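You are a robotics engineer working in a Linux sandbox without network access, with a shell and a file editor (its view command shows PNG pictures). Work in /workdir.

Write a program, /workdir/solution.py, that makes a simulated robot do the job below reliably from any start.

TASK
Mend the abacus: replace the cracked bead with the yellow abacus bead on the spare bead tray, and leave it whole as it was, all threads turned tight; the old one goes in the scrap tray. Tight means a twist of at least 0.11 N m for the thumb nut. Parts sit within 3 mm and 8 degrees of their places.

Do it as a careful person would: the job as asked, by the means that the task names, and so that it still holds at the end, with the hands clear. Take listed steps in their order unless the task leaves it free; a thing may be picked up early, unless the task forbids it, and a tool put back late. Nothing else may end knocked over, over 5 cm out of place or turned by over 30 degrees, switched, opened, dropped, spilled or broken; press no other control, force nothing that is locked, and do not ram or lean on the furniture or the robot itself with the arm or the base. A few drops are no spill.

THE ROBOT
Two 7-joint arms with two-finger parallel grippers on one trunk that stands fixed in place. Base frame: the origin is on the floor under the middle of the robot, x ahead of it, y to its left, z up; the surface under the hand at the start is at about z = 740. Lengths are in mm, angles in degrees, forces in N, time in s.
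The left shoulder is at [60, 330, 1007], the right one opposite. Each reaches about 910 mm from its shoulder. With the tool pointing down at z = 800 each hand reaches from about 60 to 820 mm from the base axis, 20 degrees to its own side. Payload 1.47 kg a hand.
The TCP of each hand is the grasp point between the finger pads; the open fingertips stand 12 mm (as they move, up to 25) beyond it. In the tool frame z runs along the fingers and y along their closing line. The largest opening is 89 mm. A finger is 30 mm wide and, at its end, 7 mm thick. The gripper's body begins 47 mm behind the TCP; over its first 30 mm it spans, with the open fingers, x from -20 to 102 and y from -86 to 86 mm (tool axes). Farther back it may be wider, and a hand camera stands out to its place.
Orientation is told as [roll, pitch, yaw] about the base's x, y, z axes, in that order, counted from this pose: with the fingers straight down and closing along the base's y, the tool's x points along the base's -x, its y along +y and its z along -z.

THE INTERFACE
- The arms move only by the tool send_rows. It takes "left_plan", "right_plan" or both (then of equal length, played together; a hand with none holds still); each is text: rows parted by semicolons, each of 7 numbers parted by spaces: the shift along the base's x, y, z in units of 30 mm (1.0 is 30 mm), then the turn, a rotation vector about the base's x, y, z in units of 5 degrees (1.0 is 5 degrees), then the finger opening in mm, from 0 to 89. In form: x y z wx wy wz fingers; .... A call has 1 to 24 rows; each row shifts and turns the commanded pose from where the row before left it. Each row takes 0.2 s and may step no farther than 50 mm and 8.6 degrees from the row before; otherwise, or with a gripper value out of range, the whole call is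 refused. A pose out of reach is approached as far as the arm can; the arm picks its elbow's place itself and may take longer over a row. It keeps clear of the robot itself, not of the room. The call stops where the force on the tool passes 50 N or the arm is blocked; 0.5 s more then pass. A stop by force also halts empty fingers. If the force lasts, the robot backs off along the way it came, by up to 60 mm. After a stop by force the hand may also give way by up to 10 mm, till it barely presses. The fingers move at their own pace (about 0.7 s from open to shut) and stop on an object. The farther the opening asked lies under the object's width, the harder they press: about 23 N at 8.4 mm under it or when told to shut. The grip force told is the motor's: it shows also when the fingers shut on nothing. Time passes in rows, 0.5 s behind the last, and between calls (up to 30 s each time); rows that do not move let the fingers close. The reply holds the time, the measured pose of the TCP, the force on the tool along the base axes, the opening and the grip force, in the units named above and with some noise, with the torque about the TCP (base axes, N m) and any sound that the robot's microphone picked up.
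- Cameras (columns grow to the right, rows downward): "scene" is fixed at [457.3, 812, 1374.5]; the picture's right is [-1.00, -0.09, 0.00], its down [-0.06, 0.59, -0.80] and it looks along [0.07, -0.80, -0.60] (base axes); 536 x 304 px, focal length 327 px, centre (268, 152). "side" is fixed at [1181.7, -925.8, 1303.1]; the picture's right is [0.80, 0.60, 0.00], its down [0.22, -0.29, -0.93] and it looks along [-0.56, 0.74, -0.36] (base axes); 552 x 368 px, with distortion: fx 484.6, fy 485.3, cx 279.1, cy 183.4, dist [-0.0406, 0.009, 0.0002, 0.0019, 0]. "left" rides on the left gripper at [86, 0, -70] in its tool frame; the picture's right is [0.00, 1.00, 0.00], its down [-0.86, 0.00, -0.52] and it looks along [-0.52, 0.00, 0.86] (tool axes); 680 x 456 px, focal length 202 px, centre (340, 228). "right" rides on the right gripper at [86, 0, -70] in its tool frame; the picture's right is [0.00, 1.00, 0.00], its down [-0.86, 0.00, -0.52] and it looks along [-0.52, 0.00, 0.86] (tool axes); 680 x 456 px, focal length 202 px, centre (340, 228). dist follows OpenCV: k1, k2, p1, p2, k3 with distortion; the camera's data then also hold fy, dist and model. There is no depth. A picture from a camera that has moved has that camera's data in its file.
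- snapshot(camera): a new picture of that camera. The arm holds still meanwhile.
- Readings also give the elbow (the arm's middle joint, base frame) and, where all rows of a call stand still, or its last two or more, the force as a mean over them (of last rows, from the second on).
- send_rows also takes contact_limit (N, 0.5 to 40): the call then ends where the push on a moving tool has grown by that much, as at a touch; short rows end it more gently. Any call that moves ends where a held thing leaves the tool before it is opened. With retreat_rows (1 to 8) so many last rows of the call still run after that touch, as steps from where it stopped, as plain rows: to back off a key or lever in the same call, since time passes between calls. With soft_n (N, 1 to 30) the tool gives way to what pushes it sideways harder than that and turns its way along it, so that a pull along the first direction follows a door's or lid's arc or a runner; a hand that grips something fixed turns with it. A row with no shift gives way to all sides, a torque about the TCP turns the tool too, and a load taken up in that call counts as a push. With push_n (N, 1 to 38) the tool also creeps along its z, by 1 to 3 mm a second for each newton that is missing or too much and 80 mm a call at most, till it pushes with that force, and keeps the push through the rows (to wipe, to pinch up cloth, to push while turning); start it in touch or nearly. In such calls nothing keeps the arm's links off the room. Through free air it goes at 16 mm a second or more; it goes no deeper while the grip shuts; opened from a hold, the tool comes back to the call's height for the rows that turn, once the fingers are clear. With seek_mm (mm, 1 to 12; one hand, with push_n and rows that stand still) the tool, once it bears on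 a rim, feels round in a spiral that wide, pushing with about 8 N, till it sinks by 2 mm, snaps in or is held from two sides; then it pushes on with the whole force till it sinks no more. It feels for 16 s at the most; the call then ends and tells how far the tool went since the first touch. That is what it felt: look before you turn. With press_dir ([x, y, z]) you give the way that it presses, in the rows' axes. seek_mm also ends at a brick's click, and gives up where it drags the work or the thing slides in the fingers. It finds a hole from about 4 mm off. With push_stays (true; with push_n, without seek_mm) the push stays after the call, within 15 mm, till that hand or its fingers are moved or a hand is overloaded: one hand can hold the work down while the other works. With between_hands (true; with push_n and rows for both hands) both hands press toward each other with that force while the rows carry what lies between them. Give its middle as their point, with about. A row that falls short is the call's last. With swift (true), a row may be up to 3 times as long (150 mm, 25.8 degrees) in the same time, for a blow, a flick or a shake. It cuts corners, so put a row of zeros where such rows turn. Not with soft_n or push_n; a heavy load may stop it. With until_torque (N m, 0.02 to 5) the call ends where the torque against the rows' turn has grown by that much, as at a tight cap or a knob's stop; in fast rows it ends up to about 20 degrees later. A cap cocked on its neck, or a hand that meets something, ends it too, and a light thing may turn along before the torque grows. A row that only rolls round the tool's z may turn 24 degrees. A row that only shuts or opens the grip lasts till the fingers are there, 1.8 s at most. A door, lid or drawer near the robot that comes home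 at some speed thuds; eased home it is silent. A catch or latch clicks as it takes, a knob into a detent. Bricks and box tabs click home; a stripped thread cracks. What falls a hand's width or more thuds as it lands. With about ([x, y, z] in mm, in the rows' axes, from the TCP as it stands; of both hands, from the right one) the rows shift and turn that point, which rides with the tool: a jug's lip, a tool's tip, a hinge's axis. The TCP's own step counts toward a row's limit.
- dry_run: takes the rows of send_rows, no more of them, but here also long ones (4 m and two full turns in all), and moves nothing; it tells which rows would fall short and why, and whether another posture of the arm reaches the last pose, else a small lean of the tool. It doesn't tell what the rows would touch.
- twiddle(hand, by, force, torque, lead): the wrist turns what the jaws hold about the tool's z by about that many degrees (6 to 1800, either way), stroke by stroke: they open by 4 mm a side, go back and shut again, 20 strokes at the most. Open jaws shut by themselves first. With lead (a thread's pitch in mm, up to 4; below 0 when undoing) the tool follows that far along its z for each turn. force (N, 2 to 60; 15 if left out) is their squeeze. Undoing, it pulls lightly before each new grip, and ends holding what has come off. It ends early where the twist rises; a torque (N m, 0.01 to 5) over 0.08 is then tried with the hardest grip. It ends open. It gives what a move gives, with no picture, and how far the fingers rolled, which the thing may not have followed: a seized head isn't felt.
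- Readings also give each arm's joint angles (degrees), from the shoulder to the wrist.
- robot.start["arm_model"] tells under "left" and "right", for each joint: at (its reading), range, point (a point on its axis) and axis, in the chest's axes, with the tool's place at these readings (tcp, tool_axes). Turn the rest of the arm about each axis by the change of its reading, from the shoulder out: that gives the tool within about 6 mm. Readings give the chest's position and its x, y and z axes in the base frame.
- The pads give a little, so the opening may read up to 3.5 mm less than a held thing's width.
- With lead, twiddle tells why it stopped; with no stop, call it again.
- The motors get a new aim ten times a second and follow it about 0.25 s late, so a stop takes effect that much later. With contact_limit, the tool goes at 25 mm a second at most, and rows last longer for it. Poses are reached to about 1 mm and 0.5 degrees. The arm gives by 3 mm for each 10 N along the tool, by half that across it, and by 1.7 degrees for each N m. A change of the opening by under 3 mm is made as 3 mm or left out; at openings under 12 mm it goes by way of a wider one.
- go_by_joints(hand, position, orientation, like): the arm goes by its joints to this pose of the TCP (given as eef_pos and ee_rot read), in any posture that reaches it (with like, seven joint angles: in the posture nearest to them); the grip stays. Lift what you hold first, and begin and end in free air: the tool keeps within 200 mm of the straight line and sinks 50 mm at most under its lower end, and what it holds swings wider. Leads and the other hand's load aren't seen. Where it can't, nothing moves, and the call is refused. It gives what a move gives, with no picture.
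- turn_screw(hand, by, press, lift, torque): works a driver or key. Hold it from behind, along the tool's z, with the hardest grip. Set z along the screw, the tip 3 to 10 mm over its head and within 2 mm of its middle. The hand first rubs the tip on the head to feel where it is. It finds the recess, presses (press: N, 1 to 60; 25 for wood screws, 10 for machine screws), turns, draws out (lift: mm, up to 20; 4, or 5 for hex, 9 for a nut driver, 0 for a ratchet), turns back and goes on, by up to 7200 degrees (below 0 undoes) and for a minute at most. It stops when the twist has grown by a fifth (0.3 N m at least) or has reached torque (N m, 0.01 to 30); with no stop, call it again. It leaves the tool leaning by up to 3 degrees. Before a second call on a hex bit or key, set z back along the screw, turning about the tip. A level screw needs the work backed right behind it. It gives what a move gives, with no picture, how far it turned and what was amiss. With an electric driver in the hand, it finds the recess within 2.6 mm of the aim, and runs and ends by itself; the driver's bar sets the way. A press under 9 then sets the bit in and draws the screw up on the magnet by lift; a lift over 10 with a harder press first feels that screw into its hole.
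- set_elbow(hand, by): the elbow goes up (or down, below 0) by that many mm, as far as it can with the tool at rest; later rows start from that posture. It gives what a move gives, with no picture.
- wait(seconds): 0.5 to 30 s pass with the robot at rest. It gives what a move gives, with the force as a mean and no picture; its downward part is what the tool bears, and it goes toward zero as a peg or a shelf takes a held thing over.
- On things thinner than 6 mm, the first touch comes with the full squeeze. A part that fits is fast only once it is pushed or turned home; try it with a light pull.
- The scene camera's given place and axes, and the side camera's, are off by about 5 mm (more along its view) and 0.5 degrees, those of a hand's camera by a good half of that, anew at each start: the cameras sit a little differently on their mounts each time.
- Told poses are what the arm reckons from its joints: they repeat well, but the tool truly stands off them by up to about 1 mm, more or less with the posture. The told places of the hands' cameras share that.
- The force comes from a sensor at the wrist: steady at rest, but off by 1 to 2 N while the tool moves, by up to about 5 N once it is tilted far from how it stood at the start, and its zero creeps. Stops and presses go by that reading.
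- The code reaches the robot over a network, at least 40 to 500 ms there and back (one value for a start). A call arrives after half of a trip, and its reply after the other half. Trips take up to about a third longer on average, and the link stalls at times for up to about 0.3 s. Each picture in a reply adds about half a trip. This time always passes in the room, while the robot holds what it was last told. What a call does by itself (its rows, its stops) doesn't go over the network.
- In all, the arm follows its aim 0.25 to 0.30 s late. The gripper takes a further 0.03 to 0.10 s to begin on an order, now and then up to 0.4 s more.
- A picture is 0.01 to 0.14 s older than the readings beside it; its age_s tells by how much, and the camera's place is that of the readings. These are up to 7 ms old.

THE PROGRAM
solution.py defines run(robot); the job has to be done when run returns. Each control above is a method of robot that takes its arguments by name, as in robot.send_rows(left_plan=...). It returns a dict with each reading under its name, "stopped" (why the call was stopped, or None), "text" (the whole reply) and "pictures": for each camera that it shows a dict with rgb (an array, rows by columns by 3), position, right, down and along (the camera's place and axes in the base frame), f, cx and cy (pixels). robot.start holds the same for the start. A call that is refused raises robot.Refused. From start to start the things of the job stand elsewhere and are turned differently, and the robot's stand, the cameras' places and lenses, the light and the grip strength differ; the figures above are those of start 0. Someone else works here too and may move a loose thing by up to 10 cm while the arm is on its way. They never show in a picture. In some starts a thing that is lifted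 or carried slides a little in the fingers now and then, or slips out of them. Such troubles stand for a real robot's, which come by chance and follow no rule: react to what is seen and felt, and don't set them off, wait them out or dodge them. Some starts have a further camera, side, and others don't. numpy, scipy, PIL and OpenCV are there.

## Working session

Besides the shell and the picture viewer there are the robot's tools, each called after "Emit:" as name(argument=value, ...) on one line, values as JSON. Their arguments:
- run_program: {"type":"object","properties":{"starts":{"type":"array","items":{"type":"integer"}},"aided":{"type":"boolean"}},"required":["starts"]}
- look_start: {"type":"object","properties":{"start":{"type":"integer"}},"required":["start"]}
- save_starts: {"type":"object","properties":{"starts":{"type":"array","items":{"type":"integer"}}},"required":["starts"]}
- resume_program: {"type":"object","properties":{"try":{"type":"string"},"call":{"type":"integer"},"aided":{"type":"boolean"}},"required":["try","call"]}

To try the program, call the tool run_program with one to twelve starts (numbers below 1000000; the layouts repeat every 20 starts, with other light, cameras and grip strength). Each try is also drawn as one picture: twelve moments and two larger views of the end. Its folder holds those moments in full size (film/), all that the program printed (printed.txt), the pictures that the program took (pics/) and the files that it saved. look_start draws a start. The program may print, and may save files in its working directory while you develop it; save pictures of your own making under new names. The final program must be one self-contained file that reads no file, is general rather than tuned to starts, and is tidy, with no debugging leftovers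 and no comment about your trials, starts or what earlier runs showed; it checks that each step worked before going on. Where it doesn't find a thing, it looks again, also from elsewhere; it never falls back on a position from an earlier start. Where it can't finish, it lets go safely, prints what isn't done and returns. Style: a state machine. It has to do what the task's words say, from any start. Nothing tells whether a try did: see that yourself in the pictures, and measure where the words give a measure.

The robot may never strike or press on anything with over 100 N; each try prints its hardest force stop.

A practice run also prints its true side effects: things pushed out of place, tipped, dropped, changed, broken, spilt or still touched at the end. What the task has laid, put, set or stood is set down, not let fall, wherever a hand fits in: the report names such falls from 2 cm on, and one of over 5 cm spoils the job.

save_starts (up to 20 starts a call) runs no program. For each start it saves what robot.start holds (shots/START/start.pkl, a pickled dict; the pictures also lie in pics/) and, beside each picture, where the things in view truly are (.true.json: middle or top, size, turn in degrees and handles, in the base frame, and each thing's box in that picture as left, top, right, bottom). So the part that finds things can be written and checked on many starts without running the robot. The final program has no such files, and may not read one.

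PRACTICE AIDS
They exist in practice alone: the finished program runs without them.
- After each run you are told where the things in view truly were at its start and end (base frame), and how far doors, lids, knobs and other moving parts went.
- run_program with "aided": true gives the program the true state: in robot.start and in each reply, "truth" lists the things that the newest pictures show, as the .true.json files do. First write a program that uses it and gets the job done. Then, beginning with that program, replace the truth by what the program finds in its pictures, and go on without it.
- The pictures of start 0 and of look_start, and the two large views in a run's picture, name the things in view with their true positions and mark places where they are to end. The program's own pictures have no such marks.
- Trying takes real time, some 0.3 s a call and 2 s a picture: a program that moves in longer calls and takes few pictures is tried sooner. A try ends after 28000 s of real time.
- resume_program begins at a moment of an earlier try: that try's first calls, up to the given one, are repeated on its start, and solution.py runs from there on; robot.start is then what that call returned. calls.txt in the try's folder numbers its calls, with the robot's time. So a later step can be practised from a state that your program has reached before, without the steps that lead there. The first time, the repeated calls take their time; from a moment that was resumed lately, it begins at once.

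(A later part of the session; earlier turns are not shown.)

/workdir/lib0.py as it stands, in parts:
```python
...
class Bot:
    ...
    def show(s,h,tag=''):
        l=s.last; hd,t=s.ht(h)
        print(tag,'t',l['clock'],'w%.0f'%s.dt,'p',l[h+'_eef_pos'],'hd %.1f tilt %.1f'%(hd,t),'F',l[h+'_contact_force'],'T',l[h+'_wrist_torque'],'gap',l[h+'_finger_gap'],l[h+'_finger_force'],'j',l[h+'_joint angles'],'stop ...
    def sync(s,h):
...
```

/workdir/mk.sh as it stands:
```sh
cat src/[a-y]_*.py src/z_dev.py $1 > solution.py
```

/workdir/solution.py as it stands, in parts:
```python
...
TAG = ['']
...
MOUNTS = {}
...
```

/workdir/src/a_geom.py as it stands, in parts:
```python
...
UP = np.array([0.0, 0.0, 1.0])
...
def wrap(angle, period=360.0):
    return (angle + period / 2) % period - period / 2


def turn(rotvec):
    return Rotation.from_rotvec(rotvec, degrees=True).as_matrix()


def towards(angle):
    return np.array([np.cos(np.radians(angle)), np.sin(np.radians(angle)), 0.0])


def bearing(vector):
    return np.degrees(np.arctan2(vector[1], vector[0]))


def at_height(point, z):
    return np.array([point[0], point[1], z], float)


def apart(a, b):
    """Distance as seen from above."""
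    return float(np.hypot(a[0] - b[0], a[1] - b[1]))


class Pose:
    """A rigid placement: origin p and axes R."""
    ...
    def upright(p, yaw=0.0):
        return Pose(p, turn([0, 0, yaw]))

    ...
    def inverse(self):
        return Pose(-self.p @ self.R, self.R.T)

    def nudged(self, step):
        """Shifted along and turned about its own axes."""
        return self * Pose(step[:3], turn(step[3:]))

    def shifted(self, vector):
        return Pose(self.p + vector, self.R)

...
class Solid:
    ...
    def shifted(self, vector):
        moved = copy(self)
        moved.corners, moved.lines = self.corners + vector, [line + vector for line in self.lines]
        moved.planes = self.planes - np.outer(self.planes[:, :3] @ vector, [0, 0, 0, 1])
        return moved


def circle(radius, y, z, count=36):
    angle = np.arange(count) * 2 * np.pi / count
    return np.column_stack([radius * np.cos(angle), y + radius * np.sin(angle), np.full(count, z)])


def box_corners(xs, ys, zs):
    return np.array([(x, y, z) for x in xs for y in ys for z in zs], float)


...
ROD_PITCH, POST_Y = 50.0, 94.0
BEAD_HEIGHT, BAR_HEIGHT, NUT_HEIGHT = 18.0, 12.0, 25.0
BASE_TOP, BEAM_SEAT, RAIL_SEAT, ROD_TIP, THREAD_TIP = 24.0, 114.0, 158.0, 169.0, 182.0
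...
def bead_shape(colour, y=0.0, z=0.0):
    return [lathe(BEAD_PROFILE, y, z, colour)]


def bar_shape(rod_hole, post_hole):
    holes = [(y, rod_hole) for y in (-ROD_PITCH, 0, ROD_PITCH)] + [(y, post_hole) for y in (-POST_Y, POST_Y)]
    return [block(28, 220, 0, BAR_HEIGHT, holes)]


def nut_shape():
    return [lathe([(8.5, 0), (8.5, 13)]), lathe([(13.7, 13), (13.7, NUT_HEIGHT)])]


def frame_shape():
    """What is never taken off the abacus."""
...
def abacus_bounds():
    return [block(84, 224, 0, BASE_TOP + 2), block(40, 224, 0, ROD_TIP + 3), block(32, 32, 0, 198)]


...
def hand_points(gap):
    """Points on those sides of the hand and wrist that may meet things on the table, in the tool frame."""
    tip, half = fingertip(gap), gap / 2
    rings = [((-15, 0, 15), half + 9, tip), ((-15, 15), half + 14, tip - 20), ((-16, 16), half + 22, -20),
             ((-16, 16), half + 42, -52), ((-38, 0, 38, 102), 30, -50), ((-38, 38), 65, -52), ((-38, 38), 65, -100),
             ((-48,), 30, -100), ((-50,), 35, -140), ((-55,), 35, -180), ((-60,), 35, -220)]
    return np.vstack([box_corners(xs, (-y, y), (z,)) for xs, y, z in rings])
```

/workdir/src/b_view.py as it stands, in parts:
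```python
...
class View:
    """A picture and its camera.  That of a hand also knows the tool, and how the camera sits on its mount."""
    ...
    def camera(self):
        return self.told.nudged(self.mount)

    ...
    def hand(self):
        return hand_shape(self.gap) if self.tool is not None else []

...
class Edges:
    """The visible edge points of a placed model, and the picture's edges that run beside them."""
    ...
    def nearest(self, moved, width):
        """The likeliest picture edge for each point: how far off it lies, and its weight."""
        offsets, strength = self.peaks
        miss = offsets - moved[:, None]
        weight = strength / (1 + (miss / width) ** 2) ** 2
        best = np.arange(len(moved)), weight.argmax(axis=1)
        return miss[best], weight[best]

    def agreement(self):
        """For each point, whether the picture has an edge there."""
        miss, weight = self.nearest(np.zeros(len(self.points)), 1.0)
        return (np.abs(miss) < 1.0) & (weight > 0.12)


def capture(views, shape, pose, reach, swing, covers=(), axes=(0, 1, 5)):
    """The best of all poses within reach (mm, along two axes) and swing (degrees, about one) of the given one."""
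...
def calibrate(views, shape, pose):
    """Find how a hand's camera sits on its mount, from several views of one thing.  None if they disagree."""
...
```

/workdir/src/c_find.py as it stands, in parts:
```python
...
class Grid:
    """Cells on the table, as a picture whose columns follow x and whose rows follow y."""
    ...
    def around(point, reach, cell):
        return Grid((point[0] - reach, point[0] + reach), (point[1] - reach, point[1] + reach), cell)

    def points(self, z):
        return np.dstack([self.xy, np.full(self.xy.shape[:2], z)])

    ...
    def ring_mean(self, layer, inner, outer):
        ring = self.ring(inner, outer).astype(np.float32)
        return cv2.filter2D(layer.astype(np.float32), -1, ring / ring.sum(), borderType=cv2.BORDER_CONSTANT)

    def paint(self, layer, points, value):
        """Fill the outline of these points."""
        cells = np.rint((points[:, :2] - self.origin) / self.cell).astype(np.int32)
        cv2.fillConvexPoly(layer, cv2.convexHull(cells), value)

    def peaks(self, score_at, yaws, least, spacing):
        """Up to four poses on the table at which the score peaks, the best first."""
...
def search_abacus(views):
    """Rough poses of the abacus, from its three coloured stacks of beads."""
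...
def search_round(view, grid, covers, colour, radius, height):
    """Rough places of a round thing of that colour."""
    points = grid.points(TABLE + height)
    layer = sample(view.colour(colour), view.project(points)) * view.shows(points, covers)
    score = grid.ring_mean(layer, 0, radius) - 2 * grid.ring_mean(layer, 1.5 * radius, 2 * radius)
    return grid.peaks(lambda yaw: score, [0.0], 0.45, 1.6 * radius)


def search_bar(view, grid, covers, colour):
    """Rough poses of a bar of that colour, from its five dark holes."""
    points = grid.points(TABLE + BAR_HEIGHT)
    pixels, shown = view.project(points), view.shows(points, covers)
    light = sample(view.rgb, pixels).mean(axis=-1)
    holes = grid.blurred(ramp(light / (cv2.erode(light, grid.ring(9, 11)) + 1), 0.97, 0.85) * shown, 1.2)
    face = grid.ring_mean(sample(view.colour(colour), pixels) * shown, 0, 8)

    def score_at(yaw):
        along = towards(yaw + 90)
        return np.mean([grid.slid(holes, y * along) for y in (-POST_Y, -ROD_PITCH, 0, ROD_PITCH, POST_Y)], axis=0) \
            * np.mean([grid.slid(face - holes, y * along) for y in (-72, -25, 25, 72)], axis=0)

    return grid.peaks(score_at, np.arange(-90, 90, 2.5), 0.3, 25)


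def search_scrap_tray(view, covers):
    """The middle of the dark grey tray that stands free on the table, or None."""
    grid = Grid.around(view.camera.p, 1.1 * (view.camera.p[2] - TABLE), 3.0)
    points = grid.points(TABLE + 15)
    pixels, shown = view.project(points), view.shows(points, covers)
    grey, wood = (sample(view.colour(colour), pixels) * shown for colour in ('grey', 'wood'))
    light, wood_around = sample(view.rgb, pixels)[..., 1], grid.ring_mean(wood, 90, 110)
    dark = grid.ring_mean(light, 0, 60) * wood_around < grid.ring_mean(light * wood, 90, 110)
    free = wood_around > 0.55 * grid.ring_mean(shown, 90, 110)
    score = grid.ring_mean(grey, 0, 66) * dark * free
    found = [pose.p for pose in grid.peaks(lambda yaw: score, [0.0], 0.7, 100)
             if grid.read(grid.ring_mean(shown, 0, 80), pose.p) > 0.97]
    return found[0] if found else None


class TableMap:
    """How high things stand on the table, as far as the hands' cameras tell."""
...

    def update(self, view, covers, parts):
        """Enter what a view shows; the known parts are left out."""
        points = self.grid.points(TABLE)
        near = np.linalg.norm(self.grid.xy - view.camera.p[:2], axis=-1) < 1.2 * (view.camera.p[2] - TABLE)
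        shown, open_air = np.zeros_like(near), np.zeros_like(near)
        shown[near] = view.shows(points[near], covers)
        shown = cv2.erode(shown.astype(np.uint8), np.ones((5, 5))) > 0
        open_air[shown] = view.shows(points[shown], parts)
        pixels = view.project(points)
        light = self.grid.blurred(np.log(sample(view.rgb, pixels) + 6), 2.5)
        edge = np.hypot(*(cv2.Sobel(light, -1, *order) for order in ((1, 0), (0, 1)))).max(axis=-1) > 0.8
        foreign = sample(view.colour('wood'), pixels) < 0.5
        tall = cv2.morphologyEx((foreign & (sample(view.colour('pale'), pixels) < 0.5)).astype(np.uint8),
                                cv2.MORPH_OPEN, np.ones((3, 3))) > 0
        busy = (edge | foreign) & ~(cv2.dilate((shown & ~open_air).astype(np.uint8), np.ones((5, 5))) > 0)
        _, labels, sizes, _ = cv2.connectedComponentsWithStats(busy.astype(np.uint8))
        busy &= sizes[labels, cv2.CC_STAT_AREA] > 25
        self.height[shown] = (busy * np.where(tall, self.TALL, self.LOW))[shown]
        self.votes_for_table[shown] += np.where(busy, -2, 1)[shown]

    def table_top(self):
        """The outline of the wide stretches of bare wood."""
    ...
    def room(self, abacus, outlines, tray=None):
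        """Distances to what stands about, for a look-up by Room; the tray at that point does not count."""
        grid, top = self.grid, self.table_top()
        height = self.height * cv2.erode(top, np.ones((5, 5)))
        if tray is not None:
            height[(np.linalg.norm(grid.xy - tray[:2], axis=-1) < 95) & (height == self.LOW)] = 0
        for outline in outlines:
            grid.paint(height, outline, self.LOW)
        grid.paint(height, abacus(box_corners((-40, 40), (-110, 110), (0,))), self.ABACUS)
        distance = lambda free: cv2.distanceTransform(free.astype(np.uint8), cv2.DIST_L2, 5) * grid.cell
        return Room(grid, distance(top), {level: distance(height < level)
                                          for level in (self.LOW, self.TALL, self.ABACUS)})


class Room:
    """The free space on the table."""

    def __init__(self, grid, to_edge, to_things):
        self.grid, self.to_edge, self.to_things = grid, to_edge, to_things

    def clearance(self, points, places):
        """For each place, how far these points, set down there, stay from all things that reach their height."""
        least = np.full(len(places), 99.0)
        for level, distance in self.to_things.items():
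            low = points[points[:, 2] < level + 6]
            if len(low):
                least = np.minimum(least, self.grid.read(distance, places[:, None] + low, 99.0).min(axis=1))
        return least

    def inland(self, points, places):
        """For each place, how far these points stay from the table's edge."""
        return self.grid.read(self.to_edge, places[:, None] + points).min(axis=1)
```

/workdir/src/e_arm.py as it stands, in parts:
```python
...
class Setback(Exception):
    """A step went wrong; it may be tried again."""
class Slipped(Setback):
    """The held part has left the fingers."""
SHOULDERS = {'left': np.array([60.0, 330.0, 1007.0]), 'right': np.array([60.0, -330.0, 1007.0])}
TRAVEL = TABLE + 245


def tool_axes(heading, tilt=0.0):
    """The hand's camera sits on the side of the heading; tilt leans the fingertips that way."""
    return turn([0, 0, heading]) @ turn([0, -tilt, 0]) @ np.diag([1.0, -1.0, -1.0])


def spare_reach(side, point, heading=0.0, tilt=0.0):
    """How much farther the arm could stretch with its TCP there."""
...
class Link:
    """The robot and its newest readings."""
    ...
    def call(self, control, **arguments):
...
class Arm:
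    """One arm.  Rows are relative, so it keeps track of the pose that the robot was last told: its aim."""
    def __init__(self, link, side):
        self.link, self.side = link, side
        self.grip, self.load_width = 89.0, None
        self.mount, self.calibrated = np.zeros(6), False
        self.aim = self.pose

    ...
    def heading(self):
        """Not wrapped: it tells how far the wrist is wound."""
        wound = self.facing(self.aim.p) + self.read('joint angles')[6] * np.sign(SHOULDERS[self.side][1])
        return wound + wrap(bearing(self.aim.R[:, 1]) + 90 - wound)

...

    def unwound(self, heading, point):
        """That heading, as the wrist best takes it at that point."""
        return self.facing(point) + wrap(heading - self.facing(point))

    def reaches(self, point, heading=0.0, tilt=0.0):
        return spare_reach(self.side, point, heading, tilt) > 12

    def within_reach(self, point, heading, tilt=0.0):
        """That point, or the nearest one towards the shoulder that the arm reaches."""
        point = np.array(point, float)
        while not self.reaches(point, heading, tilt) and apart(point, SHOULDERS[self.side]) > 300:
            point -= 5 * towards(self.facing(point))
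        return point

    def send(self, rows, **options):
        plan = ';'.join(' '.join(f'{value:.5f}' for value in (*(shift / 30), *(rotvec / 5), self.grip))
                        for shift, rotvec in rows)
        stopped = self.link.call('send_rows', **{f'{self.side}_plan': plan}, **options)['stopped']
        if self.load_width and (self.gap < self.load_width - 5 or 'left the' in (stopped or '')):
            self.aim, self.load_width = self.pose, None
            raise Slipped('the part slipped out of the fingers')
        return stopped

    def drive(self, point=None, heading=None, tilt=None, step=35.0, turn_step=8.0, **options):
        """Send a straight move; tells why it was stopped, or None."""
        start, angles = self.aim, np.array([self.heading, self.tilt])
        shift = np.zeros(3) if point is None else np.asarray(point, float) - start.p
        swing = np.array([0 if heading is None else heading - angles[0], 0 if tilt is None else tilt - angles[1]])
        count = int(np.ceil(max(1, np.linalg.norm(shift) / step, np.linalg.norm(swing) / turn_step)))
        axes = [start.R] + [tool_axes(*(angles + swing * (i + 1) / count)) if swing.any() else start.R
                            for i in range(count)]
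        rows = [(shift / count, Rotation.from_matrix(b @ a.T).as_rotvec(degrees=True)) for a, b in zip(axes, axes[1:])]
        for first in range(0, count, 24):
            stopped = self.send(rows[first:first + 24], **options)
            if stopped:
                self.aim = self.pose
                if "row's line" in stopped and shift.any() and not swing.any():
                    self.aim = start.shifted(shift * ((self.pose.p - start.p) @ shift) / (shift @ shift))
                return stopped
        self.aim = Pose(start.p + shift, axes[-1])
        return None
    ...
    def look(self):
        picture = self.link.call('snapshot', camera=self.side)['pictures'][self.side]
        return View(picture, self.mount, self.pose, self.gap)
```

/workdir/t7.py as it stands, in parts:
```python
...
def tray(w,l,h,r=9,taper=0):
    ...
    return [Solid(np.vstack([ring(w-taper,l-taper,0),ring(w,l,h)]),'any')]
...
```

View /workdir/v/a.png

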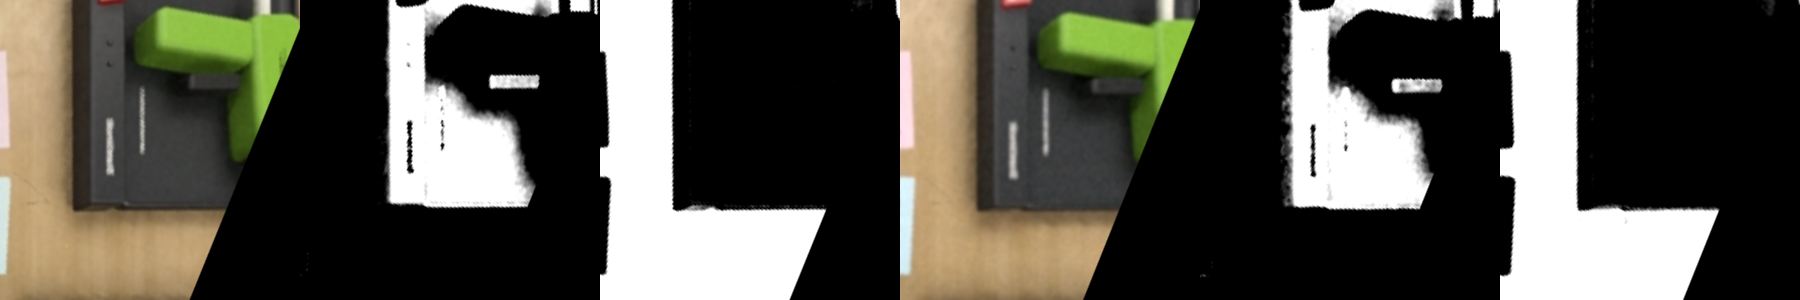

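```bash
cd /workdir && python3 - <<'E'
c=open('src/c_find.py').read()
c=c.replace('''    dark = grid.ring_mean(light, 0, 60) * wood_around < grid.ring_mean(light * wood, 90, 110)
''','''    shade = grid.ring_mean(light, 0, 60) * wood_around / (grid.ring_mean(light * wood, 90, 110) + 1)
''').replace("grid.ring_mean(grey, 0, 66) * dark * free","grid.ring_mean(grey, 0, 66) * (shade > 0.55) * (shade < 1.0) * free").replace("of the dark grey tray","of the plain grey tray")
c=c.replace('''    return grid.peaks(score_at, np.arange(-90, 90, 2.5), 0.3, 25)
''','''    return [pose.nudged([0, slip, 0, 0, 0, 0]) for pose in grid.peaks(score_at, np.arange(-90, 90, 2.5), 0.3, 70)[:2]
            for slip in (0, -47, 47, -94, 94)]
''').replace("from its five dark holes.","from its five dark holes, which also match a hole or two further on.")
c=c.replace('''    def update(self, view, covers, parts):
        """Enter what a view shows; the known parts are left out."""''','''    def update(self, view, abacus, covers, parts):
        """Enter what a view shows; the abacus and the known parts are left out."""''')
c=c.replace('''np.where(busy, -2, 1)[shown]
''','''np.where(busy, -2, 1)[shown]
        self.grid.paint(self.height, abacus(box_corners((-56, 56), (-126, 126), (0,))), 0)
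''')
c=c.replace('''        grid.paint(height, abacus(box_corners((-40, 40), (-110, 110), (0,))), self.ABACUS)
''','''        if abacus is not None:
            grid.paint(height, abacus(box_corners((-46, 46), (-118, 118), (0,))), self.ABACUS)
''').replace('"""Distances to what stands about, for a look-up by Room; the tray at that point does not count."""','"""The free space between the things seen, the abacus and the outlines; a tray at that point is left out."""')
c=c.replace('''    """The free space on the table."""''','''    """Distances to the table's edge, and to the things that reach each level."""''')
open('src/c_find.py','w').write(c)

e=open('src/e_arm.py').read()
i=e.index('    def unwound(')
e=e[:i]+'''    def unwound(self, heading, point):
        """That heading, as the wrist best takes it at that point."""
        return self.facing(point) + wrap(heading - self.facing(point))

    def reaches(self, point, heading=0.0, tilt=0.0):
        return spare_reach(self.side, point, heading, tilt) > REACH_MARGIN

    def within_reach(self, point, heading, tilt=0.0):
        """That point, or the nearest one towards the shoulder that the arm reaches."""
        point = np.array(point, float)
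        for _ in range(4):
            point -= max(REACH_MARGIN - spare_reach(self.side, point, heading, tilt), 0) * towards(self.facing(point))
        return point

    def send(self, rows, **options):
        """Send rows of shift, turn and opening; tells why they were stopped, or None."""
        plan = ';'.join(' '.join(f'{value:.5f}' for value in (*(shift / 30), *(rotvec / 5), grip))
                        for shift, rotvec, grip in rows)
        stopped = self.link.call('send_rows', **{f'{self.side}_plan': plan}, **options)['stopped']
        if self.load_width and self.gap < self.load_width - 5:
            self.aim, self.load_width = self.pose, None
            raise Slipped('the part slipped out of the fingers')
        return stopped

    def drive(self, point=None, heading=None, tilt=None, step=35.0, **options):
        """Send a move that is straight as far as the arm's reach allows; tells why it was stopped, or None."""
        start, angles = self.aim, np.array([self.heading, self.tilt])
        shift = np.zeros(3) if point is None else np.asarray(point, float) - start.p
        swing = np.array([0 if heading is None else heading - angles[0], 0 if tilt is None else tilt - angles[1]])
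        count = int(np.ceil(max(1, np.linalg.norm(shift) / step, np.linalg.norm(swing) / 8)))
        poses = [start]
        for share in np.arange(1, count + 1) / count:
            place, lean = start.p + share * shift, angles + share * swing
            poses.append(Pose(self.within_reach(place, *lean) if share < 1 and place[2] > TRAVEL - 20 else place,
                              tool_axes(*lean) if swing.any() else start.R))
        rows = [(b.p - a.p, Rotation.from_matrix(b.R @ a.R.T).as_rotvec(degrees=True), self.grip)
                for a, b in zip(poses, poses[1:])]
        for first in range(0, count, 24):
            stopped = self.send(rows[first:first + 24], **options)
            if stopped:
                self.aim = self.pose
                if "row's line" in stopped and shift.any() and not swing.any():
                    self.aim = start.shifted(shift * ((self.pose.p - start.p) @ shift) / (shift @ shift))
                return stopped
        self.aim = poses[-1]
        return None

    def move(self, point=None, heading=None, tilt=None, step=35.0):
        """A move through free air, which has to arrive."""
        stopped = self.drive(point, heading, tilt, step)
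        miss = self.pose.p - self.aim.p
        twist = Rotation.from_matrix(self.pose.R @ self.aim.R.T).as_rotvec(degrees=True)
        if stopped or np.linalg.norm(miss) > 3 or np.linalg.norm(twist) > 2:
            self.aim = self.pose
            raise Setback(f'the {self.side} arm did not get there: {stopped or "out of reach"}')
        self.aim = Pose(self.aim.p + 0.3 * miss, turn(0.3 * twist) @ self.aim.R)

    def feel(self, point, limit=3.0, step=4.5):
        """A slow move that ends at a touch; tells whether it touched."""
        touched = self.drive(point, step=step, contact_limit=limit) is not None
        if not touched and np.linalg.norm(self.pose.p - self.aim.p) > 4:
            self.aim = self.pose
            raise Setback(f'the {self.side} arm fell short')
        return touched

    def slide(self, point, step=4.5):
        """A slow move that goes on past a light rub; tells whether it arrived."""
        return any(not self.feel(point, limit, step) for limit in (3.0, 3.5, 4.0))

    def roll(self, angle, rise=0.0, step=23.9, **options):
        """Turn the hand about the vertical, anticlockwise as seen from above; tells whether it was stopped."""
        count = int(np.ceil(abs(angle) / step))
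        stopped = self.send([(rise / count * UP, angle / count * UP, self.grip)] * count, **options)
        self.aim = Pose(self.aim.p + rise * UP, turn(angle * UP) @ self.aim.R)
        if stopped or options:
            self.aim = self.pose
        return stopped is not None

    def fingers(self, opening):
        self.load_width = None
        if opening != self.grip:
            self.grip = float(opening)
            self.send([(np.zeros(3), np.zeros(3), self.grip)])

    def grasp(self, width):
        self.fingers(0)
        if abs(self.gap - width) > 3:
            raise Setback(f'the fingers shut to {self.gap:.0f} mm instead of {width:.0f}')
        self.load_width = width

    def rise(self, height=TRAVEL):
        if self.aim.p[2] < height - 3:
            self.move(self.within_reach(at_height(self.aim.p, height), self.heading, self.tilt))

    def travel(self, point, heading, tilt=0.0):
        """Go to a point by way of a height that clears the abacus."""
        if apart(point, self.aim.p) > 12 or abs(heading - self.heading) > 6 or abs(tilt - self.tilt) > 4:
            self.rise()
            if abs(self.read('joint angles')[2]) > 70:
                self.square_up(point)
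            self.move(self.within_reach(at_height(point, max(TRAVEL, point[2])), heading, tilt), heading, tilt)
        if np.linalg.norm(self.aim.p - point) > 1 or abs(heading - self.heading) + abs(tilt - self.tilt) > 0.5:
            self.move(point, heading, tilt)

    def square_up(self, point):
        """Take the posture with the elbow above the line from the shoulder to the hand."""
        self.rise(1070)
        facing = self.facing(point)
        point = self.within_reach(at_height(point, 1070), facing) - 30 * towards(facing)
        self.link.call('go_by_joints', hand=self.side, position=point.tolist(), orientation=[0, 0, wrap(facing + 180)],
                       like=[-facing * self.outward, 20, 0, 90, 0, 70, 0])
        self.aim = self.pose

    def rest(self):
        """Get out of the other arm's way."""
        point = np.array([390, 500 * self.outward, 1070])
        self.rise(1070)
        self.move(point, np.clip(self.heading, self.facing(point) - 140, self.facing(point) + 140), 0.0)

    def look(self):
        picture = self.link.call('snapshot', camera=self.side)['pictures'][self.side]
        return View(picture, self.mount, self.pose, self.gap)

    def look_from(self, point, heading, tilt):
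        self.travel(self.within_reach(point, heading, tilt), heading, tilt)
        return self.look()

    def look_over(self, point, heading, tilt):
        """A look at a place on the table from above, with the fingers not in the way."""
        return self.look_from(at_height(point, TRAVEL) - (20 + 3 * tilt) * towards(heading), heading, tilt)

    def look_around(self):
        """Views that together show all of the table within this arm's reach."""
        for x, y in ((520, -170), (500, 120), (500, 380), (480, 600)):
            point = np.array([x, y * self.outward, 1060.0])
            yield self.look_from(point, 0.7 * self.facing(point), 25)
'''
e=e.replace('''TRAVEL = TABLE + 245
''','''TRAVEL = TABLE + 245
REACH_MARGIN = 12.0
WRIST_RANGE = 150.0
''')
e=e.replace('''        self.link, self.side = link, side
''','''        self.link, self.side, self.outward = link, side, np.sign(SHOULDERS[side][1])
''').replace("self.read('joint angles')[6] * np.sign(SHOULDERS[self.side][1])","self.read('joint angles')[6] * self.outward")
open('src/e_arm.py','w').write(e)
E
cat > src/d_parts.py <<'E'


# ---------------------------------------------------------------- the parts

class Place(Enum):
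    ABACUS, HAND, TABLE, SCRAP_TRAY, UNKNOWN = range(5)


class Part:
    """A loose part.  Its frame has the origin in the middle of its foot; the fingers close along its x."""
    tilt, overhang, swing = 0.0, 0.0, 0.0
    turns = (90.0, -90.0)

    def __init__(self, name, shape, colour, y, z, place=Place.ABACUS):
        self.name, self.shape, self.colour, self.place = name, shape, colour, place
        self.seat = np.array([0.0, y, z])
        self.pose = None      # where it was last known to lie
        self.in_hand = None   # its pose in the tool frame
        self.spot = None      # the place on the table that is kept for it
        self.turn = None      # the hand's heading against the abacus when it was taken off

    @property
    def seat_opening(self):
        return self.opening

    def tcp(self, foot, heading):
        """Where the TCP has to be to grip it."""
        return foot + self.grip_height * UP - self.overhang * towards(heading)

    def hand_around(self, heading):
        """The open hand's points, from the part's foot."""
        return Pose(self.tcp(np.zeros(3), heading), tool_axes(heading, self.tilt))(hand_points(self.opening))

    def outline(self, pose):
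        """The room that it takes on the table."""
        return pose(circle(24, 0, 0, 12))

    def headings(self, pose):
        """The headings with which it can be taken from the table, and what speaks against each."""
        return [(heading, 0) for heading in np.arange(-180.0, 180.0, 15.0)]


class Nut(Part):
    width, opening, grip_height = 27.6, 44.0, 31.0

    def search(self, view, grid, covers):
        return search_round(view, grid, covers, self.colour, 14, 19)


class Bead(Part):
    width, opening, grip_height = 35.0, 52.0, 28.0

    def search(self, view, grid, covers):
        return search_round(view, grid, covers, self.colour, 18, 9)


class LowBead(Bead):
    """It sits so far down its rod that the hand has to lean, with the fingers between the neighbouring beads."""
    tilt, overhang, grip_height, seat_opening = 35.0, 4.6, 31.1, 41.7
    turns = (0.0, 180.0)


class Bar(Part):
    width, opening, grip_height, swing = 28.0, 46.0, 27.0, 4.0

    def search(self, view, grid, covers):
        return search_bar(view, grid, covers, self.colour)

    def outline(self, pose):
        return pose(np.vstack([box_corners((-14, 14), np.linspace(-110, 110, 15), (0,)),
                               box_corners((-30, 30), (-15, 15), (0,))]))

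    def headings(self, pose):
        return [(pose.yaw + 90, 0), (pose.yaw - 90, 15)]
E
cat > src/f_bench.py <<'E'


# ---------------------------------------------------------------- what is known of the bench

NUT_SEAT, THREAD_LENGTH, TRAY_FLOOR = RAIL_SEAT + BAR_HEIGHT, 6.5, 4.0
CLEAR_OF_RODS = THREAD_TIP + 8


class Bench:
    """Where everything is, kept up to date from the pictures."""

    def __init__(self):
        low_seat = BASE_TOP + 3 * BEAD_HEIGHT
        self.nut = Nut('thumb nut', nut_shape(), 'black', 0, NUT_SEAT)
        self.rail = Bar('top rail', bar_shape(3.6, 3.6), 'warm', 0, RAIL_SEAT)
        self.beam = Bar('beam', bar_shape(4.3, 7), 'pale', 0, BEAM_SEAT)
        reds = [Bead(f'{name} red bead', bead_shape('red'), 'red', y, BEAM_SEAT + BAR_HEIGHT)
                for name, y in (('first', ROD_PITCH), ('second', 0), ('third', -ROD_PITCH))]
        self.cracked = LowBead('cracked bead', bead_shape('yellow'), 'yellow', 0, low_seat)
        self.spare = LowBead('spare bead', bead_shape('yellow'), 'yellow', 0, low_seat, Place.UNKNOWN)
        self.upper_parts = [self.nut, self.rail, *reds, self.beam]
        self.parts = self.upper_parts + [self.cracked, self.spare]
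        self.frame, self.bounds = frame_shape(), abacus_bounds()
        self.abacus = self.scrap_tray = None
        self.map = TableMap()

    def at(self, *places):
        return [part for part in self.parts if part.place in places]

    @property
    def held(self):
        return next(iter(self.at(Place.HAND)), None)

    def seat(self, part, height=None):
        return self.abacus(part.seat if height is None else at_height(part.seat, height))

    def abacus_shape(self, without=None):
        return self.frame + [solid.shifted(part.seat) for part in self.at(Place.ABACUS) if part is not without
                             for solid in part.shape]

    def load(self, view):
        return [(part.shape, view.tool * part.in_hand) for part in self.at(Place.HAND)]

    def lying(self, without=None):
        return [(part.shape, part.pose) for part in self.at(Place.TABLE, Place.SCRAP_TRAY) if part is not without]

    def chart(self, view):
        self.map.update(view, self.abacus, [(self.bounds, self.abacus)] + self.load(view), self.lying())

    def room(self, part=None, tray=None, abacus=True):
        """The free space for that part, with the places kept for the others taken."""
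        outlines = [other.outline(other.pose if other.place is Place.TABLE else other.spot) for other in self.parts
                    if other is not part and (other.place is Place.TABLE or other.spot is not None)]
        if tray is None and self.scrap_tray is not None:
            outlines.append(self.scrap_tray + circle(60, 0, 0, 12))
        return self.map.room(self.abacus if abacus else None, outlines, tray)

    def measure_abacus(self, views, rough=None):
        """Bring the abacus's pose up to date; tells whether the newest view shows it near the place expected."""
        shape, covers = self.abacus_shape(), self.load(views[-1])
        start = Pose.upright(at_height((rough or self.abacus).p, TABLE), (rough or self.abacus).yaw)
        for searches in ([] if rough else [[(4, 2)]]) + [[(25, 7), (6, 2)]]:
            pose = start
            for reach, swing in searches:
                pose = capture(views[-1:], shape, pose, reach, swing, covers)
            pose, share = fit(views[-1:], shape, pose, (5, 5, 1, 0, 0, 3), covers)
            if share > 0.6:
                self.abacus = pose
                return True
        return False

    def measure_held(self, view):
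        """Bring the held part's pose in the hand up to date; tells whether the view shows it there."""
        part = self.held
        pose, doubt = view.tool * part.in_hand, (1, 3, 2, 1 + part.swing, 0, part.swing / 4)
        found = fit([view], part.shape, pose, doubt)
        if found[1] < 0.8:
            for reach in (5, 12):
                other = fit([view], part.shape, capture([view], part.shape, pose, reach, part.swing * reach / 5,
                                                        axes=(1, 2, 3)), doubt)
                found = other if other[1] > found[1] + 0.1 else found
        if found[1] > 0.45:
            part.in_hand = view.tool.inverse() * found[0]
        return found[1] > 0.45

    def refine(self, part, view, pose, reach=6):
        """The exact pose of a part that lies near that one, and how well the view shows it."""
        covers = [(self.bounds, self.abacus)]
        pose = capture([view], part.shape, pose, reach, part.swing, covers)
        return fit([view], part.shape, pose, (3, 3, 0.5, 0, 0, part.swing), covers)

    def sight(self, part, view, centre, reach):
        """Look for a part on the table round that point; tells whether it was found."""
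        covers = [(self.bounds, self.abacus)] + self.load(view) + self.lying(without=part)
        found = []
        for rough in part.search(view, Grid.around(centre, reach, 2.0), covers):
            if part.pose is not None and apart(rough.p, part.pose.p) < 10:
                rough.p[2] = part.pose.p[2]
            elif part.pose is None:
                rough.p[2] += TRAY_FLOOR
            pose, share = self.refine(part, view, rough)
            if share > 0.68:
                found.append((share - apart(pose.p, centre) / 5000, pose))
        if found:
            pose = max(found, key=lambda candidate: candidate[0])[1]
            yaw = pose.yaw if part.pose is None else part.pose.yaw + wrap(pose.yaw - part.pose.yaw, 180)
            part.pose, part.place = Pose.upright(pose.p, yaw), Place.TABLE
        return bool(found)

    def sight_scrap_tray(self, view):
        found = search_scrap_tray(view, [(self.bounds, self.abacus)] + self.load(view))
        if found is not None:
            self.scrap_tray = found
        return found is not None

    def height_over_seat(self, part, view, most=0.0):
        """How far above its seat the view shows the part, or None if it is not there."""
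        covers = [(self.abacus_shape(without=part), self.abacus)]
        heights = np.arange(-1.0, most + 4.1, 0.5)
        edge_sets = [Edges(view, part.shape, Pose(self.seat(part) + z * UP, self.abacus.R), 2, covers) for z in heights]
        scores = [edges.nearest(np.zeros(len(edges.points)), 1.0)[1].sum() / max(len(edges.points), 8)
                  for edges in edge_sets]
        best = int(np.argmax(scores))
        agree = edge_sets[best].agreement()
        return float(heights[best]) if agree.sum() > 0.5 * max(len(agree), 8) else None
E
cat > src/g_plan.py <<'E'


# ---------------------------------------------------------------- choosing grips and places

def seat_heading(bench, arm, part):
    """The heading with which that arm serves the part's seat, or None."""
    foot, options = bench.seat(part, CLEAR_OF_RODS), []
    for turn_angle in part.turns:
        heading = arm.unwound(bench.abacus.yaw + turn_angle, foot)
        wound = abs(heading - arm.facing(foot))
        if wound < WRIST_RANGE - 15 - part.tilt and arm.reaches(part.tcp(foot, heading), heading, part.tilt):
            options.append((turn_angle != part.turn, wound, heading))
    return min(options)[2] if options else None


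def table_heading(arm, part, pose, room, least=0.0):
    """The heading that leaves that arm's hand most room at a part lying there, or None."""
    options = []
    for heading, penalty in part.headings(pose):
        heading = arm.unwound(heading, pose.p)
        wound = abs(heading - arm.facing(pose.p))
        if wound < WRIST_RANGE - 15 - part.tilt and arm.reaches(part.tcp(pose.p, heading) + 60 * UP, heading, part.tilt):
            clearance = room.clearance(part.hand_around(heading), pose.p[None])[0]
            if clearance >= least:
                options.append((min(clearance, 25) - wound / 20 - penalty, heading))
    return max(options)[1] if options else None


def spot_clearance(part, room, places, heading):
    outline = part.outline(Pose.upright(np.zeros(3), heading - 90))
    return np.minimum(room.clearance(np.vstack([outline, part.hand_around(heading)]), places),
                      room.inland(outline, places) - 15)


def free_spot(bench, arms, part, room):
    """A place near the abacus where the first arm can set the part down, and where all can take it up."""
    places = Grid((250, 900), (-750, 950), 12.0).points(TABLE).reshape(-1, 3)
    places = places[(room.clearance(np.zeros((1, 3)), places) > 20) & (room.inland(np.zeros((1, 3)), places) > 30)]
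    headings, costs = np.arange(-135.0, 136.0, 15.0), []
    for arm in arms:
        away = places - SHOULDERS[arm.side]
        cost = np.full((len(headings), len(places)), np.inf)
        for row, heading in zip(cost, headings):
            wound = np.abs(heading - bearing(away.T))
            stretch = spare_reach(arm.side, part.tcp(places, heading) + 60 * UP, heading, part.tilt)
            usable = (wound < 100 - part.tilt) & (stretch > 35) & (np.hypot(*away.T[:2]) > 350 + 3 * part.tilt)
            if usable.any():
                clearance = spot_clearance(part, room, places[usable], heading)
                row[usable] = np.where(clearance > 8, wound[usable] / 10 - 4 * np.minimum(clearance, 20), np.inf)
        costs.append(cost)
    total = costs[0] + sum(cost.min(axis=0) for cost in costs[1:]) + np.linalg.norm(places - bench.abacus.p, axis=1) / 10
    if not np.isfinite(total).any():
        raise Setback(f'there is no room to set the {part.name} down')
    heading, place = np.unravel_index(total.argmin(), total.shape)
    return Pose.upright(places[place], headings[heading] - 90)


def tool_for(part, foot, heading):
    """The TCP, heading and tilt that stand the held part upright at foot, turned as that heading means it to be."""
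    up = part.in_hand.R[:, 2]
    tilt = np.degrees(np.arctan2(up[0], -up[2]))
    heading += wrap(heading - 90 - Pose(foot, tool_axes(heading, tilt) @ part.in_hand.R).yaw, 180)
    return foot - tool_axes(heading, tilt) @ part.in_hand.p, heading, tilt


def free_shift(bench, cost_of):
    """The cheapest shift of the abacus that ends on free table; cost_of prices an array of shifts."""
    shifts = Grid.around(np.zeros(2), 160, 4.0).points(0.0).reshape(-1, 3)
    base = box_corners((-40, 0, 40), np.linspace(-110, 110, 12), (0,)) @ bench.abacus.R.T
    room, places = bench.room(abacus=False), bench.abacus.p + shifts
    cost = np.where((room.clearance(base, places) > 6) & (room.inland(base, places) > 3), cost_of(shifts), np.inf)
    return shifts[cost.argmin()] if np.isfinite(cost).any() else None
E
cat > src/h_job.py <<'E'


# ---------------------------------------------------------------- the job

class State(Enum):
    (PLAN, FIND_ABACUS, SURVEY, FETCH_CLOSER, UNSCREW, TAKE_OFF, PARK, SCRAP, LOCATE, PICK_UP, PUT_ON, SCREW_DOWN,
     PUT_BACK, CHECK, RECOVER, GIVE_UP, DONE) = range(17)


STROKE = 2 * WRIST_RANGE
TIGHT_TWIST = 0.18
ATTEMPTS = 5


class Job:
    """The state machine.  Each state is the method of its name and returns the next; a Setback leads to RECOVER."""

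    def __init__(self, robot):
        self.link = Link(robot)
        self.arms = [Arm(self.link, side) for side in SHOULDERS]
        self.bench = Bench()
        self.start_views = [View(picture) for picture in robot.start['pictures'].values()]
        self.arm = self.part = None
        self.abacus_lost = True
        self.undone = 0.0          # how far the nut is turned back from its seat
        self.tight = True
        self.fetched = np.zeros(3)
        self.checked = False
        self.setbacks = Counter()

    def run(self):
        state = State.PLAN
        while state is not State.DONE:
            try:
                state = getattr(self, state.name.lower())()
            except Setback as setback:
                state = self.after_setback(state, setback)

    def after_setback(self, state, setback):
        print(f'{state.name.lower()}: {setback}')
        if isinstance(setback, Slipped) and self.bench.held:
            self.lose(self.bench.held)
        self.setbacks[state, self.part] += 1
        return State.RECOVER if self.setbacks[state, self.part] < ATTEMPTS else State.GIVE_UP

    # ------------------------------------------------------------ states

    def plan(self):
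        """Choose the next step from where the parts are."""
        bench = self.bench
        self.part = bench.held
        if self.abacus_lost:
            return State.FIND_ABACUS
        if self.part is bench.cracked:
            return State.SCRAP if self.delivers(self.arm, self.part) else State.PARK
        if self.part:
            assembling = bench.cracked.place is not Place.ABACUS
            return State.PUT_ON if assembling and self.delivers(self.arm, self.part) else State.PARK
        if bench.scrap_tray is None or bench.spare.pose is None:
            return State.SURVEY
        if bench.at(Place.UNKNOWN):
            self.part = bench.at(Place.UNKNOWN)[0]
            return State.LOCATE
        if bench.cracked.place is Place.ABACUS:
            self.part = bench.at(Place.ABACUS)[0]
            if self.part is not bench.nut:
                return State.TAKE_OFF
            return State.UNSCREW if any(map(self.serves_all, self.arms)) else State.FETCH_CLOSER
        for self.part in [bench.cracked, bench.spare] + bench.upper_parts[::-1]:
            if self.part.place is Place.TABLE:
                return State.PICK_UP
        if not self.tight:
            return State.SCREW_DOWN
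        return State.PUT_BACK if self.fetched.any() else State.CHECK

    def find_abacus(self):
        """Search the wide views for the abacus and go and look closely."""
        self.take_over(self.arm or self.arms[0])
        for views in self.wide_views():
            for rough in search_abacus(views)[:2]:
                if self.start_views:
                    self.arm.square_up(rough.p)
                    self.start_views = None
                view = self.arm.look_from(at_height(rough.p, 1040), self.arm.facing(rough.p), 15)
                if self.bench.measure_abacus([view], rough):
                    self.abacus_lost = False
                    return State.PLAN
        raise Setback('the abacus is not to be seen')

    def survey(self):
        """Chart the table, and find the scrap tray and the spare bead."""
        for arm in self.arms:
            if self.use(arm):
                self.look_around()
            if self.bench.scrap_tray is not None and self.bench.spare.pose is not None:
                return State.PLAN
        raise Setback(f'the {"scrap tray" if self.bench.scrap_tray is None else "spare bead"} is not to be seen')

    def fetch_closer(self):
        """Bring an abacus that stands too far off within reach."""
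        ends = np.array([part.tcp(self.bench.seat(part, CLEAR_OF_RODS), 0) for part in self.bench.upper_parts])

        def cost_of(shifts):
            stretch = np.max([spare_reach(arm.side, ends + shifts[:, None]).min(axis=1) for arm in self.arms], axis=0)
            return np.where(stretch > REACH_MARGIN + 8, np.linalg.norm(shifts, axis=1), np.inf)

        shift = free_shift(self.bench, cost_of)
        if shift is None:
            raise Setback('there is no room for the abacus within reach')
        self.carry_abacus(shift)
        return State.PLAN

    def put_back(self):
        shift = free_shift(self.bench, lambda shifts: np.linalg.norm(shifts + self.fetched, axis=1))
        if shift is not None and np.linalg.norm(shift) > 5:
            self.carry_abacus(-self.fetched if np.linalg.norm(shift + self.fetched) < 8 else shift)
        self.fetched = np.zeros(3)
        return State.PLAN

    def unscrew(self):
        nut = self.bench.nut
        self.use(self.choose(self.serves_all))
        arm = self.arm
        self.keep_spots()
        self.grip_on_abacus(nut, arm.facing(self.bench.abacus.p) - WRIST_RANGE)
        self.tight = False
        for _ in range(14):
            if arm.roll(STROKE, rise=STROKE / 360):
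                raise Setback('the hand was stopped while undoing the nut')
            self.wind_nut(STROKE)
            if self.undone > 1400:
                resting = arm.aim.p
                if not arm.feel(resting + 8 * UP, 2.5, 1.5):
                    self.lift_off(nut, Pose.upright(self.bench.seat(nut), arm.heading - 90), resting)
                    return State.PLAN
                arm.drive(resting)
            self.regrip_nut(-STROKE)
        raise Setback('the nut does not come off')

    def take_off(self):
        bench, part = self.bench, self.part
        fitting = self.serves_all if part in bench.upper_parts else lambda arm: self.delivers(arm, part)
        self.use(self.choose(lambda arm: self.serves(arm, part), fitting))
        self.grip_on_abacus(part, seat_heading(bench, self.arm, part))
        part.turn = min(part.turns, key=lambda angle: abs(wrap(self.arm.heading - bench.abacus.yaw - angle)))
        self.lift_off(part, Pose.upright(bench.seat(part), self.arm.heading - 90), self.arm.pose.p)
        return State.PLAN

    def park(self):
        """Set the held part down on free table: to keep it, or to pass it to the other arm."""
        bench, part = self.bench, self.part
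        passing = bench.cracked.place is not Place.ABACUS
        arms = [self.arm] + [arm for arm in self.arms if passing and arm is not self.arm]
        for _ in range(4):
            if part.spot is None or not self.arm.reaches(part.tcp(part.spot.p, part.spot.yaw + 90) + 60 * UP,
                                                         part.spot.yaw + 90, part.tilt):
                part.spot = free_spot(bench, arms, part, bench.room(part))
            heading = self.arm.unwound(part.spot.yaw + 90, part.spot.p)
            self.watch(self.arm.look_over(part.spot.p, heading, part.tilt))
            foot, part.spot = part.spot.p, None
            if spot_clearance(part, bench.room(part), foot[None], heading)[0] > 4:
                self.set_down(part, foot, heading)
                return State.PLAN
        raise Setback(f'no free place for the {part.name} holds good')

    def scrap(self):
        bench, part = self.bench, self.part
        self.find_scrap_tray(part.tilt)
        heading = self.scrap_heading(self.arm)
        if heading is None:
            return State.PLAN
        self.set_down(part, bench.scrap_tray + TRAY_FLOOR * UP, heading)
        self.check_scrap()
        return State.PLAN

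    def locate(self):
        """Look for a part that is not where it was: on its seat, round the last place known, then everywhere."""
        bench, part = self.bench, self.part
        if apart(part.pose.p, bench.seat(part)) < 60 and self.seated(part):
            part.place = Place.ABACUS
            return State.PLAN
        self.arm.fingers(89)
        for view in self.views_of(part.pose.p):
            if bench.sight(part, view, view.camera.p, 1.2 * (view.camera.p[2] - TABLE)):
                return State.PLAN
        raise Setback(f'the {part.name} is not to be seen')

    def pick_up(self):
        bench, part = self.bench, self.part
        heading_of = lambda arm, least=0: table_heading(arm, part, part.pose, bench.room(part, part.pose.p), least)
        self.use(self.choose(lambda arm: heading_of(arm) is not None, lambda arm: heading_of(arm, 5) is not None,
                             lambda arm: self.delivers(arm, part)))
        arm = self.arm
        arm.fingers(part.opening)
        view = arm.look_over(part.pose.p, heading_of(arm), part.tilt)
        if not bench.sight(part, view, part.pose.p, 125):
            part.place = Place.UNKNOWN
            raise Setback(f'the {part.name} is no longer there')
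        bench.chart(view)
        heading = heading_of(arm)
        if heading is None:
            raise Setback(f'the {part.name} lies out of reach')
        for height in (55, 0):
            arm.travel(part.tcp(part.pose.p, heading) + max(height, 40) * UP, heading, part.tilt)
            if not height and arm.feel(part.tcp(part.pose.p, heading)) \
                    and arm.pose.p[2] > part.pose.p[2] + part.grip_height + 3:
                raise Setback(f'the fingers met something above the {part.name}')
            pose, share = bench.refine(part, arm.look(), part.pose, 8 if height else 3)
            if share < 0.5:
                raise Setback(f'the {part.name} has moved')
            heading += wrap(pose.yaw - part.pose.yaw)
            part.pose = pose
        arm.grasp(part.width)
        self.hold(part, Pose.upright(part.pose.p, arm.heading - 90), arm.pose.p)
        arm.move(arm.aim.p + 50 * UP, step=20)
        self.watch_load(arm.look())
        return State.PLAN

    def put_on(self):
        """Thread the held part onto its rods and let go of it on its seat."""
        bench, part, arm = self.bench, self.part, self.arm
        is_nut = part is bench.nut
        heading = arm.facing(bench.abacus.p) + WRIST_RANGE if is_nut else seat_heading(bench, arm, part)
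        yaw = bench.abacus.yaw
        over_seat = lambda height: tool_for(part, bench.seat(part, height), heading + wrap(bench.abacus.yaw - yaw))
        point, heading_now, tilt = over_seat(CLEAR_OF_RODS + 10)
        aside = -60 * towards(heading_now) if part.tilt else 35 * towards(heading_now + 90)
        self.look_at_abacus(arm.look_from(point + aside, heading_now, tilt))
        arm.move(*over_seat(CLEAR_OF_RODS - 2))
        self.look_at_abacus(arm.look())
        miss = self.trial_offset(part, heading)
        point, heading_now, tilt = over_seat(CLEAR_OF_RODS - 3)
        arm.move(point + miss, heading_now, tilt)
        seat = over_seat(part.seat[2])[0] + miss
        if not self.lower_onto(seat, over_seat(RAIL_SEAT)[0][2]):
            raise Setback(f'the {part.name} stopped {arm.pose.p[2] - seat[2]:.0f} mm above its seat')
        if is_nut:
            arm.roll(-STROKE, push_n=3)
            self.wind_nut(-STROKE)
        self.let_go(part, Place.ABACUS)
        if not self.seated(part):
            self.lose(part, bench.seat(part))
            raise Setback(f'the {part.name} is not on its seat')
        return State.PLAN

    def screw_down(self):
        nut = self.bench.nut
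        self.use(self.choose(lambda arm: self.serves(arm, nut)))
        arm = self.arm
        self.grip_on_abacus(nut, arm.facing(self.bench.abacus.p) + WRIST_RANGE)
        for _ in range(14):
            heading = arm.heading
            stopped = arm.roll(-STROKE, step=23.9 if self.undone > 2.5 * STROKE else 10.0, push_n=3, until_torque=0.06)
            self.wind_nut(arm.heading - heading)
            if stopped and self.tighten():
                self.wind_nut(-self.undone)
                self.let_go(nut, Place.ABACUS)
                self.tight = self.seated(nut, within=1.6)
                if not self.tight:
                    raise Setback('the nut binds above the rail')
                return State.PLAN
            self.regrip_nut(arm.facing(arm.aim.p) + WRIST_RANGE - arm.heading)
        raise Setback('the nut does not get tight')

    def check(self):
        """Look the finished work over, then clear the hands away."""
        bench = self.bench
        for self.part in bench.at(Place.ABACUS):
            pass
        self.part = bench.cracked
        self.find_scrap_tray(20)
        self.check_scrap()
        self.arm.rest()
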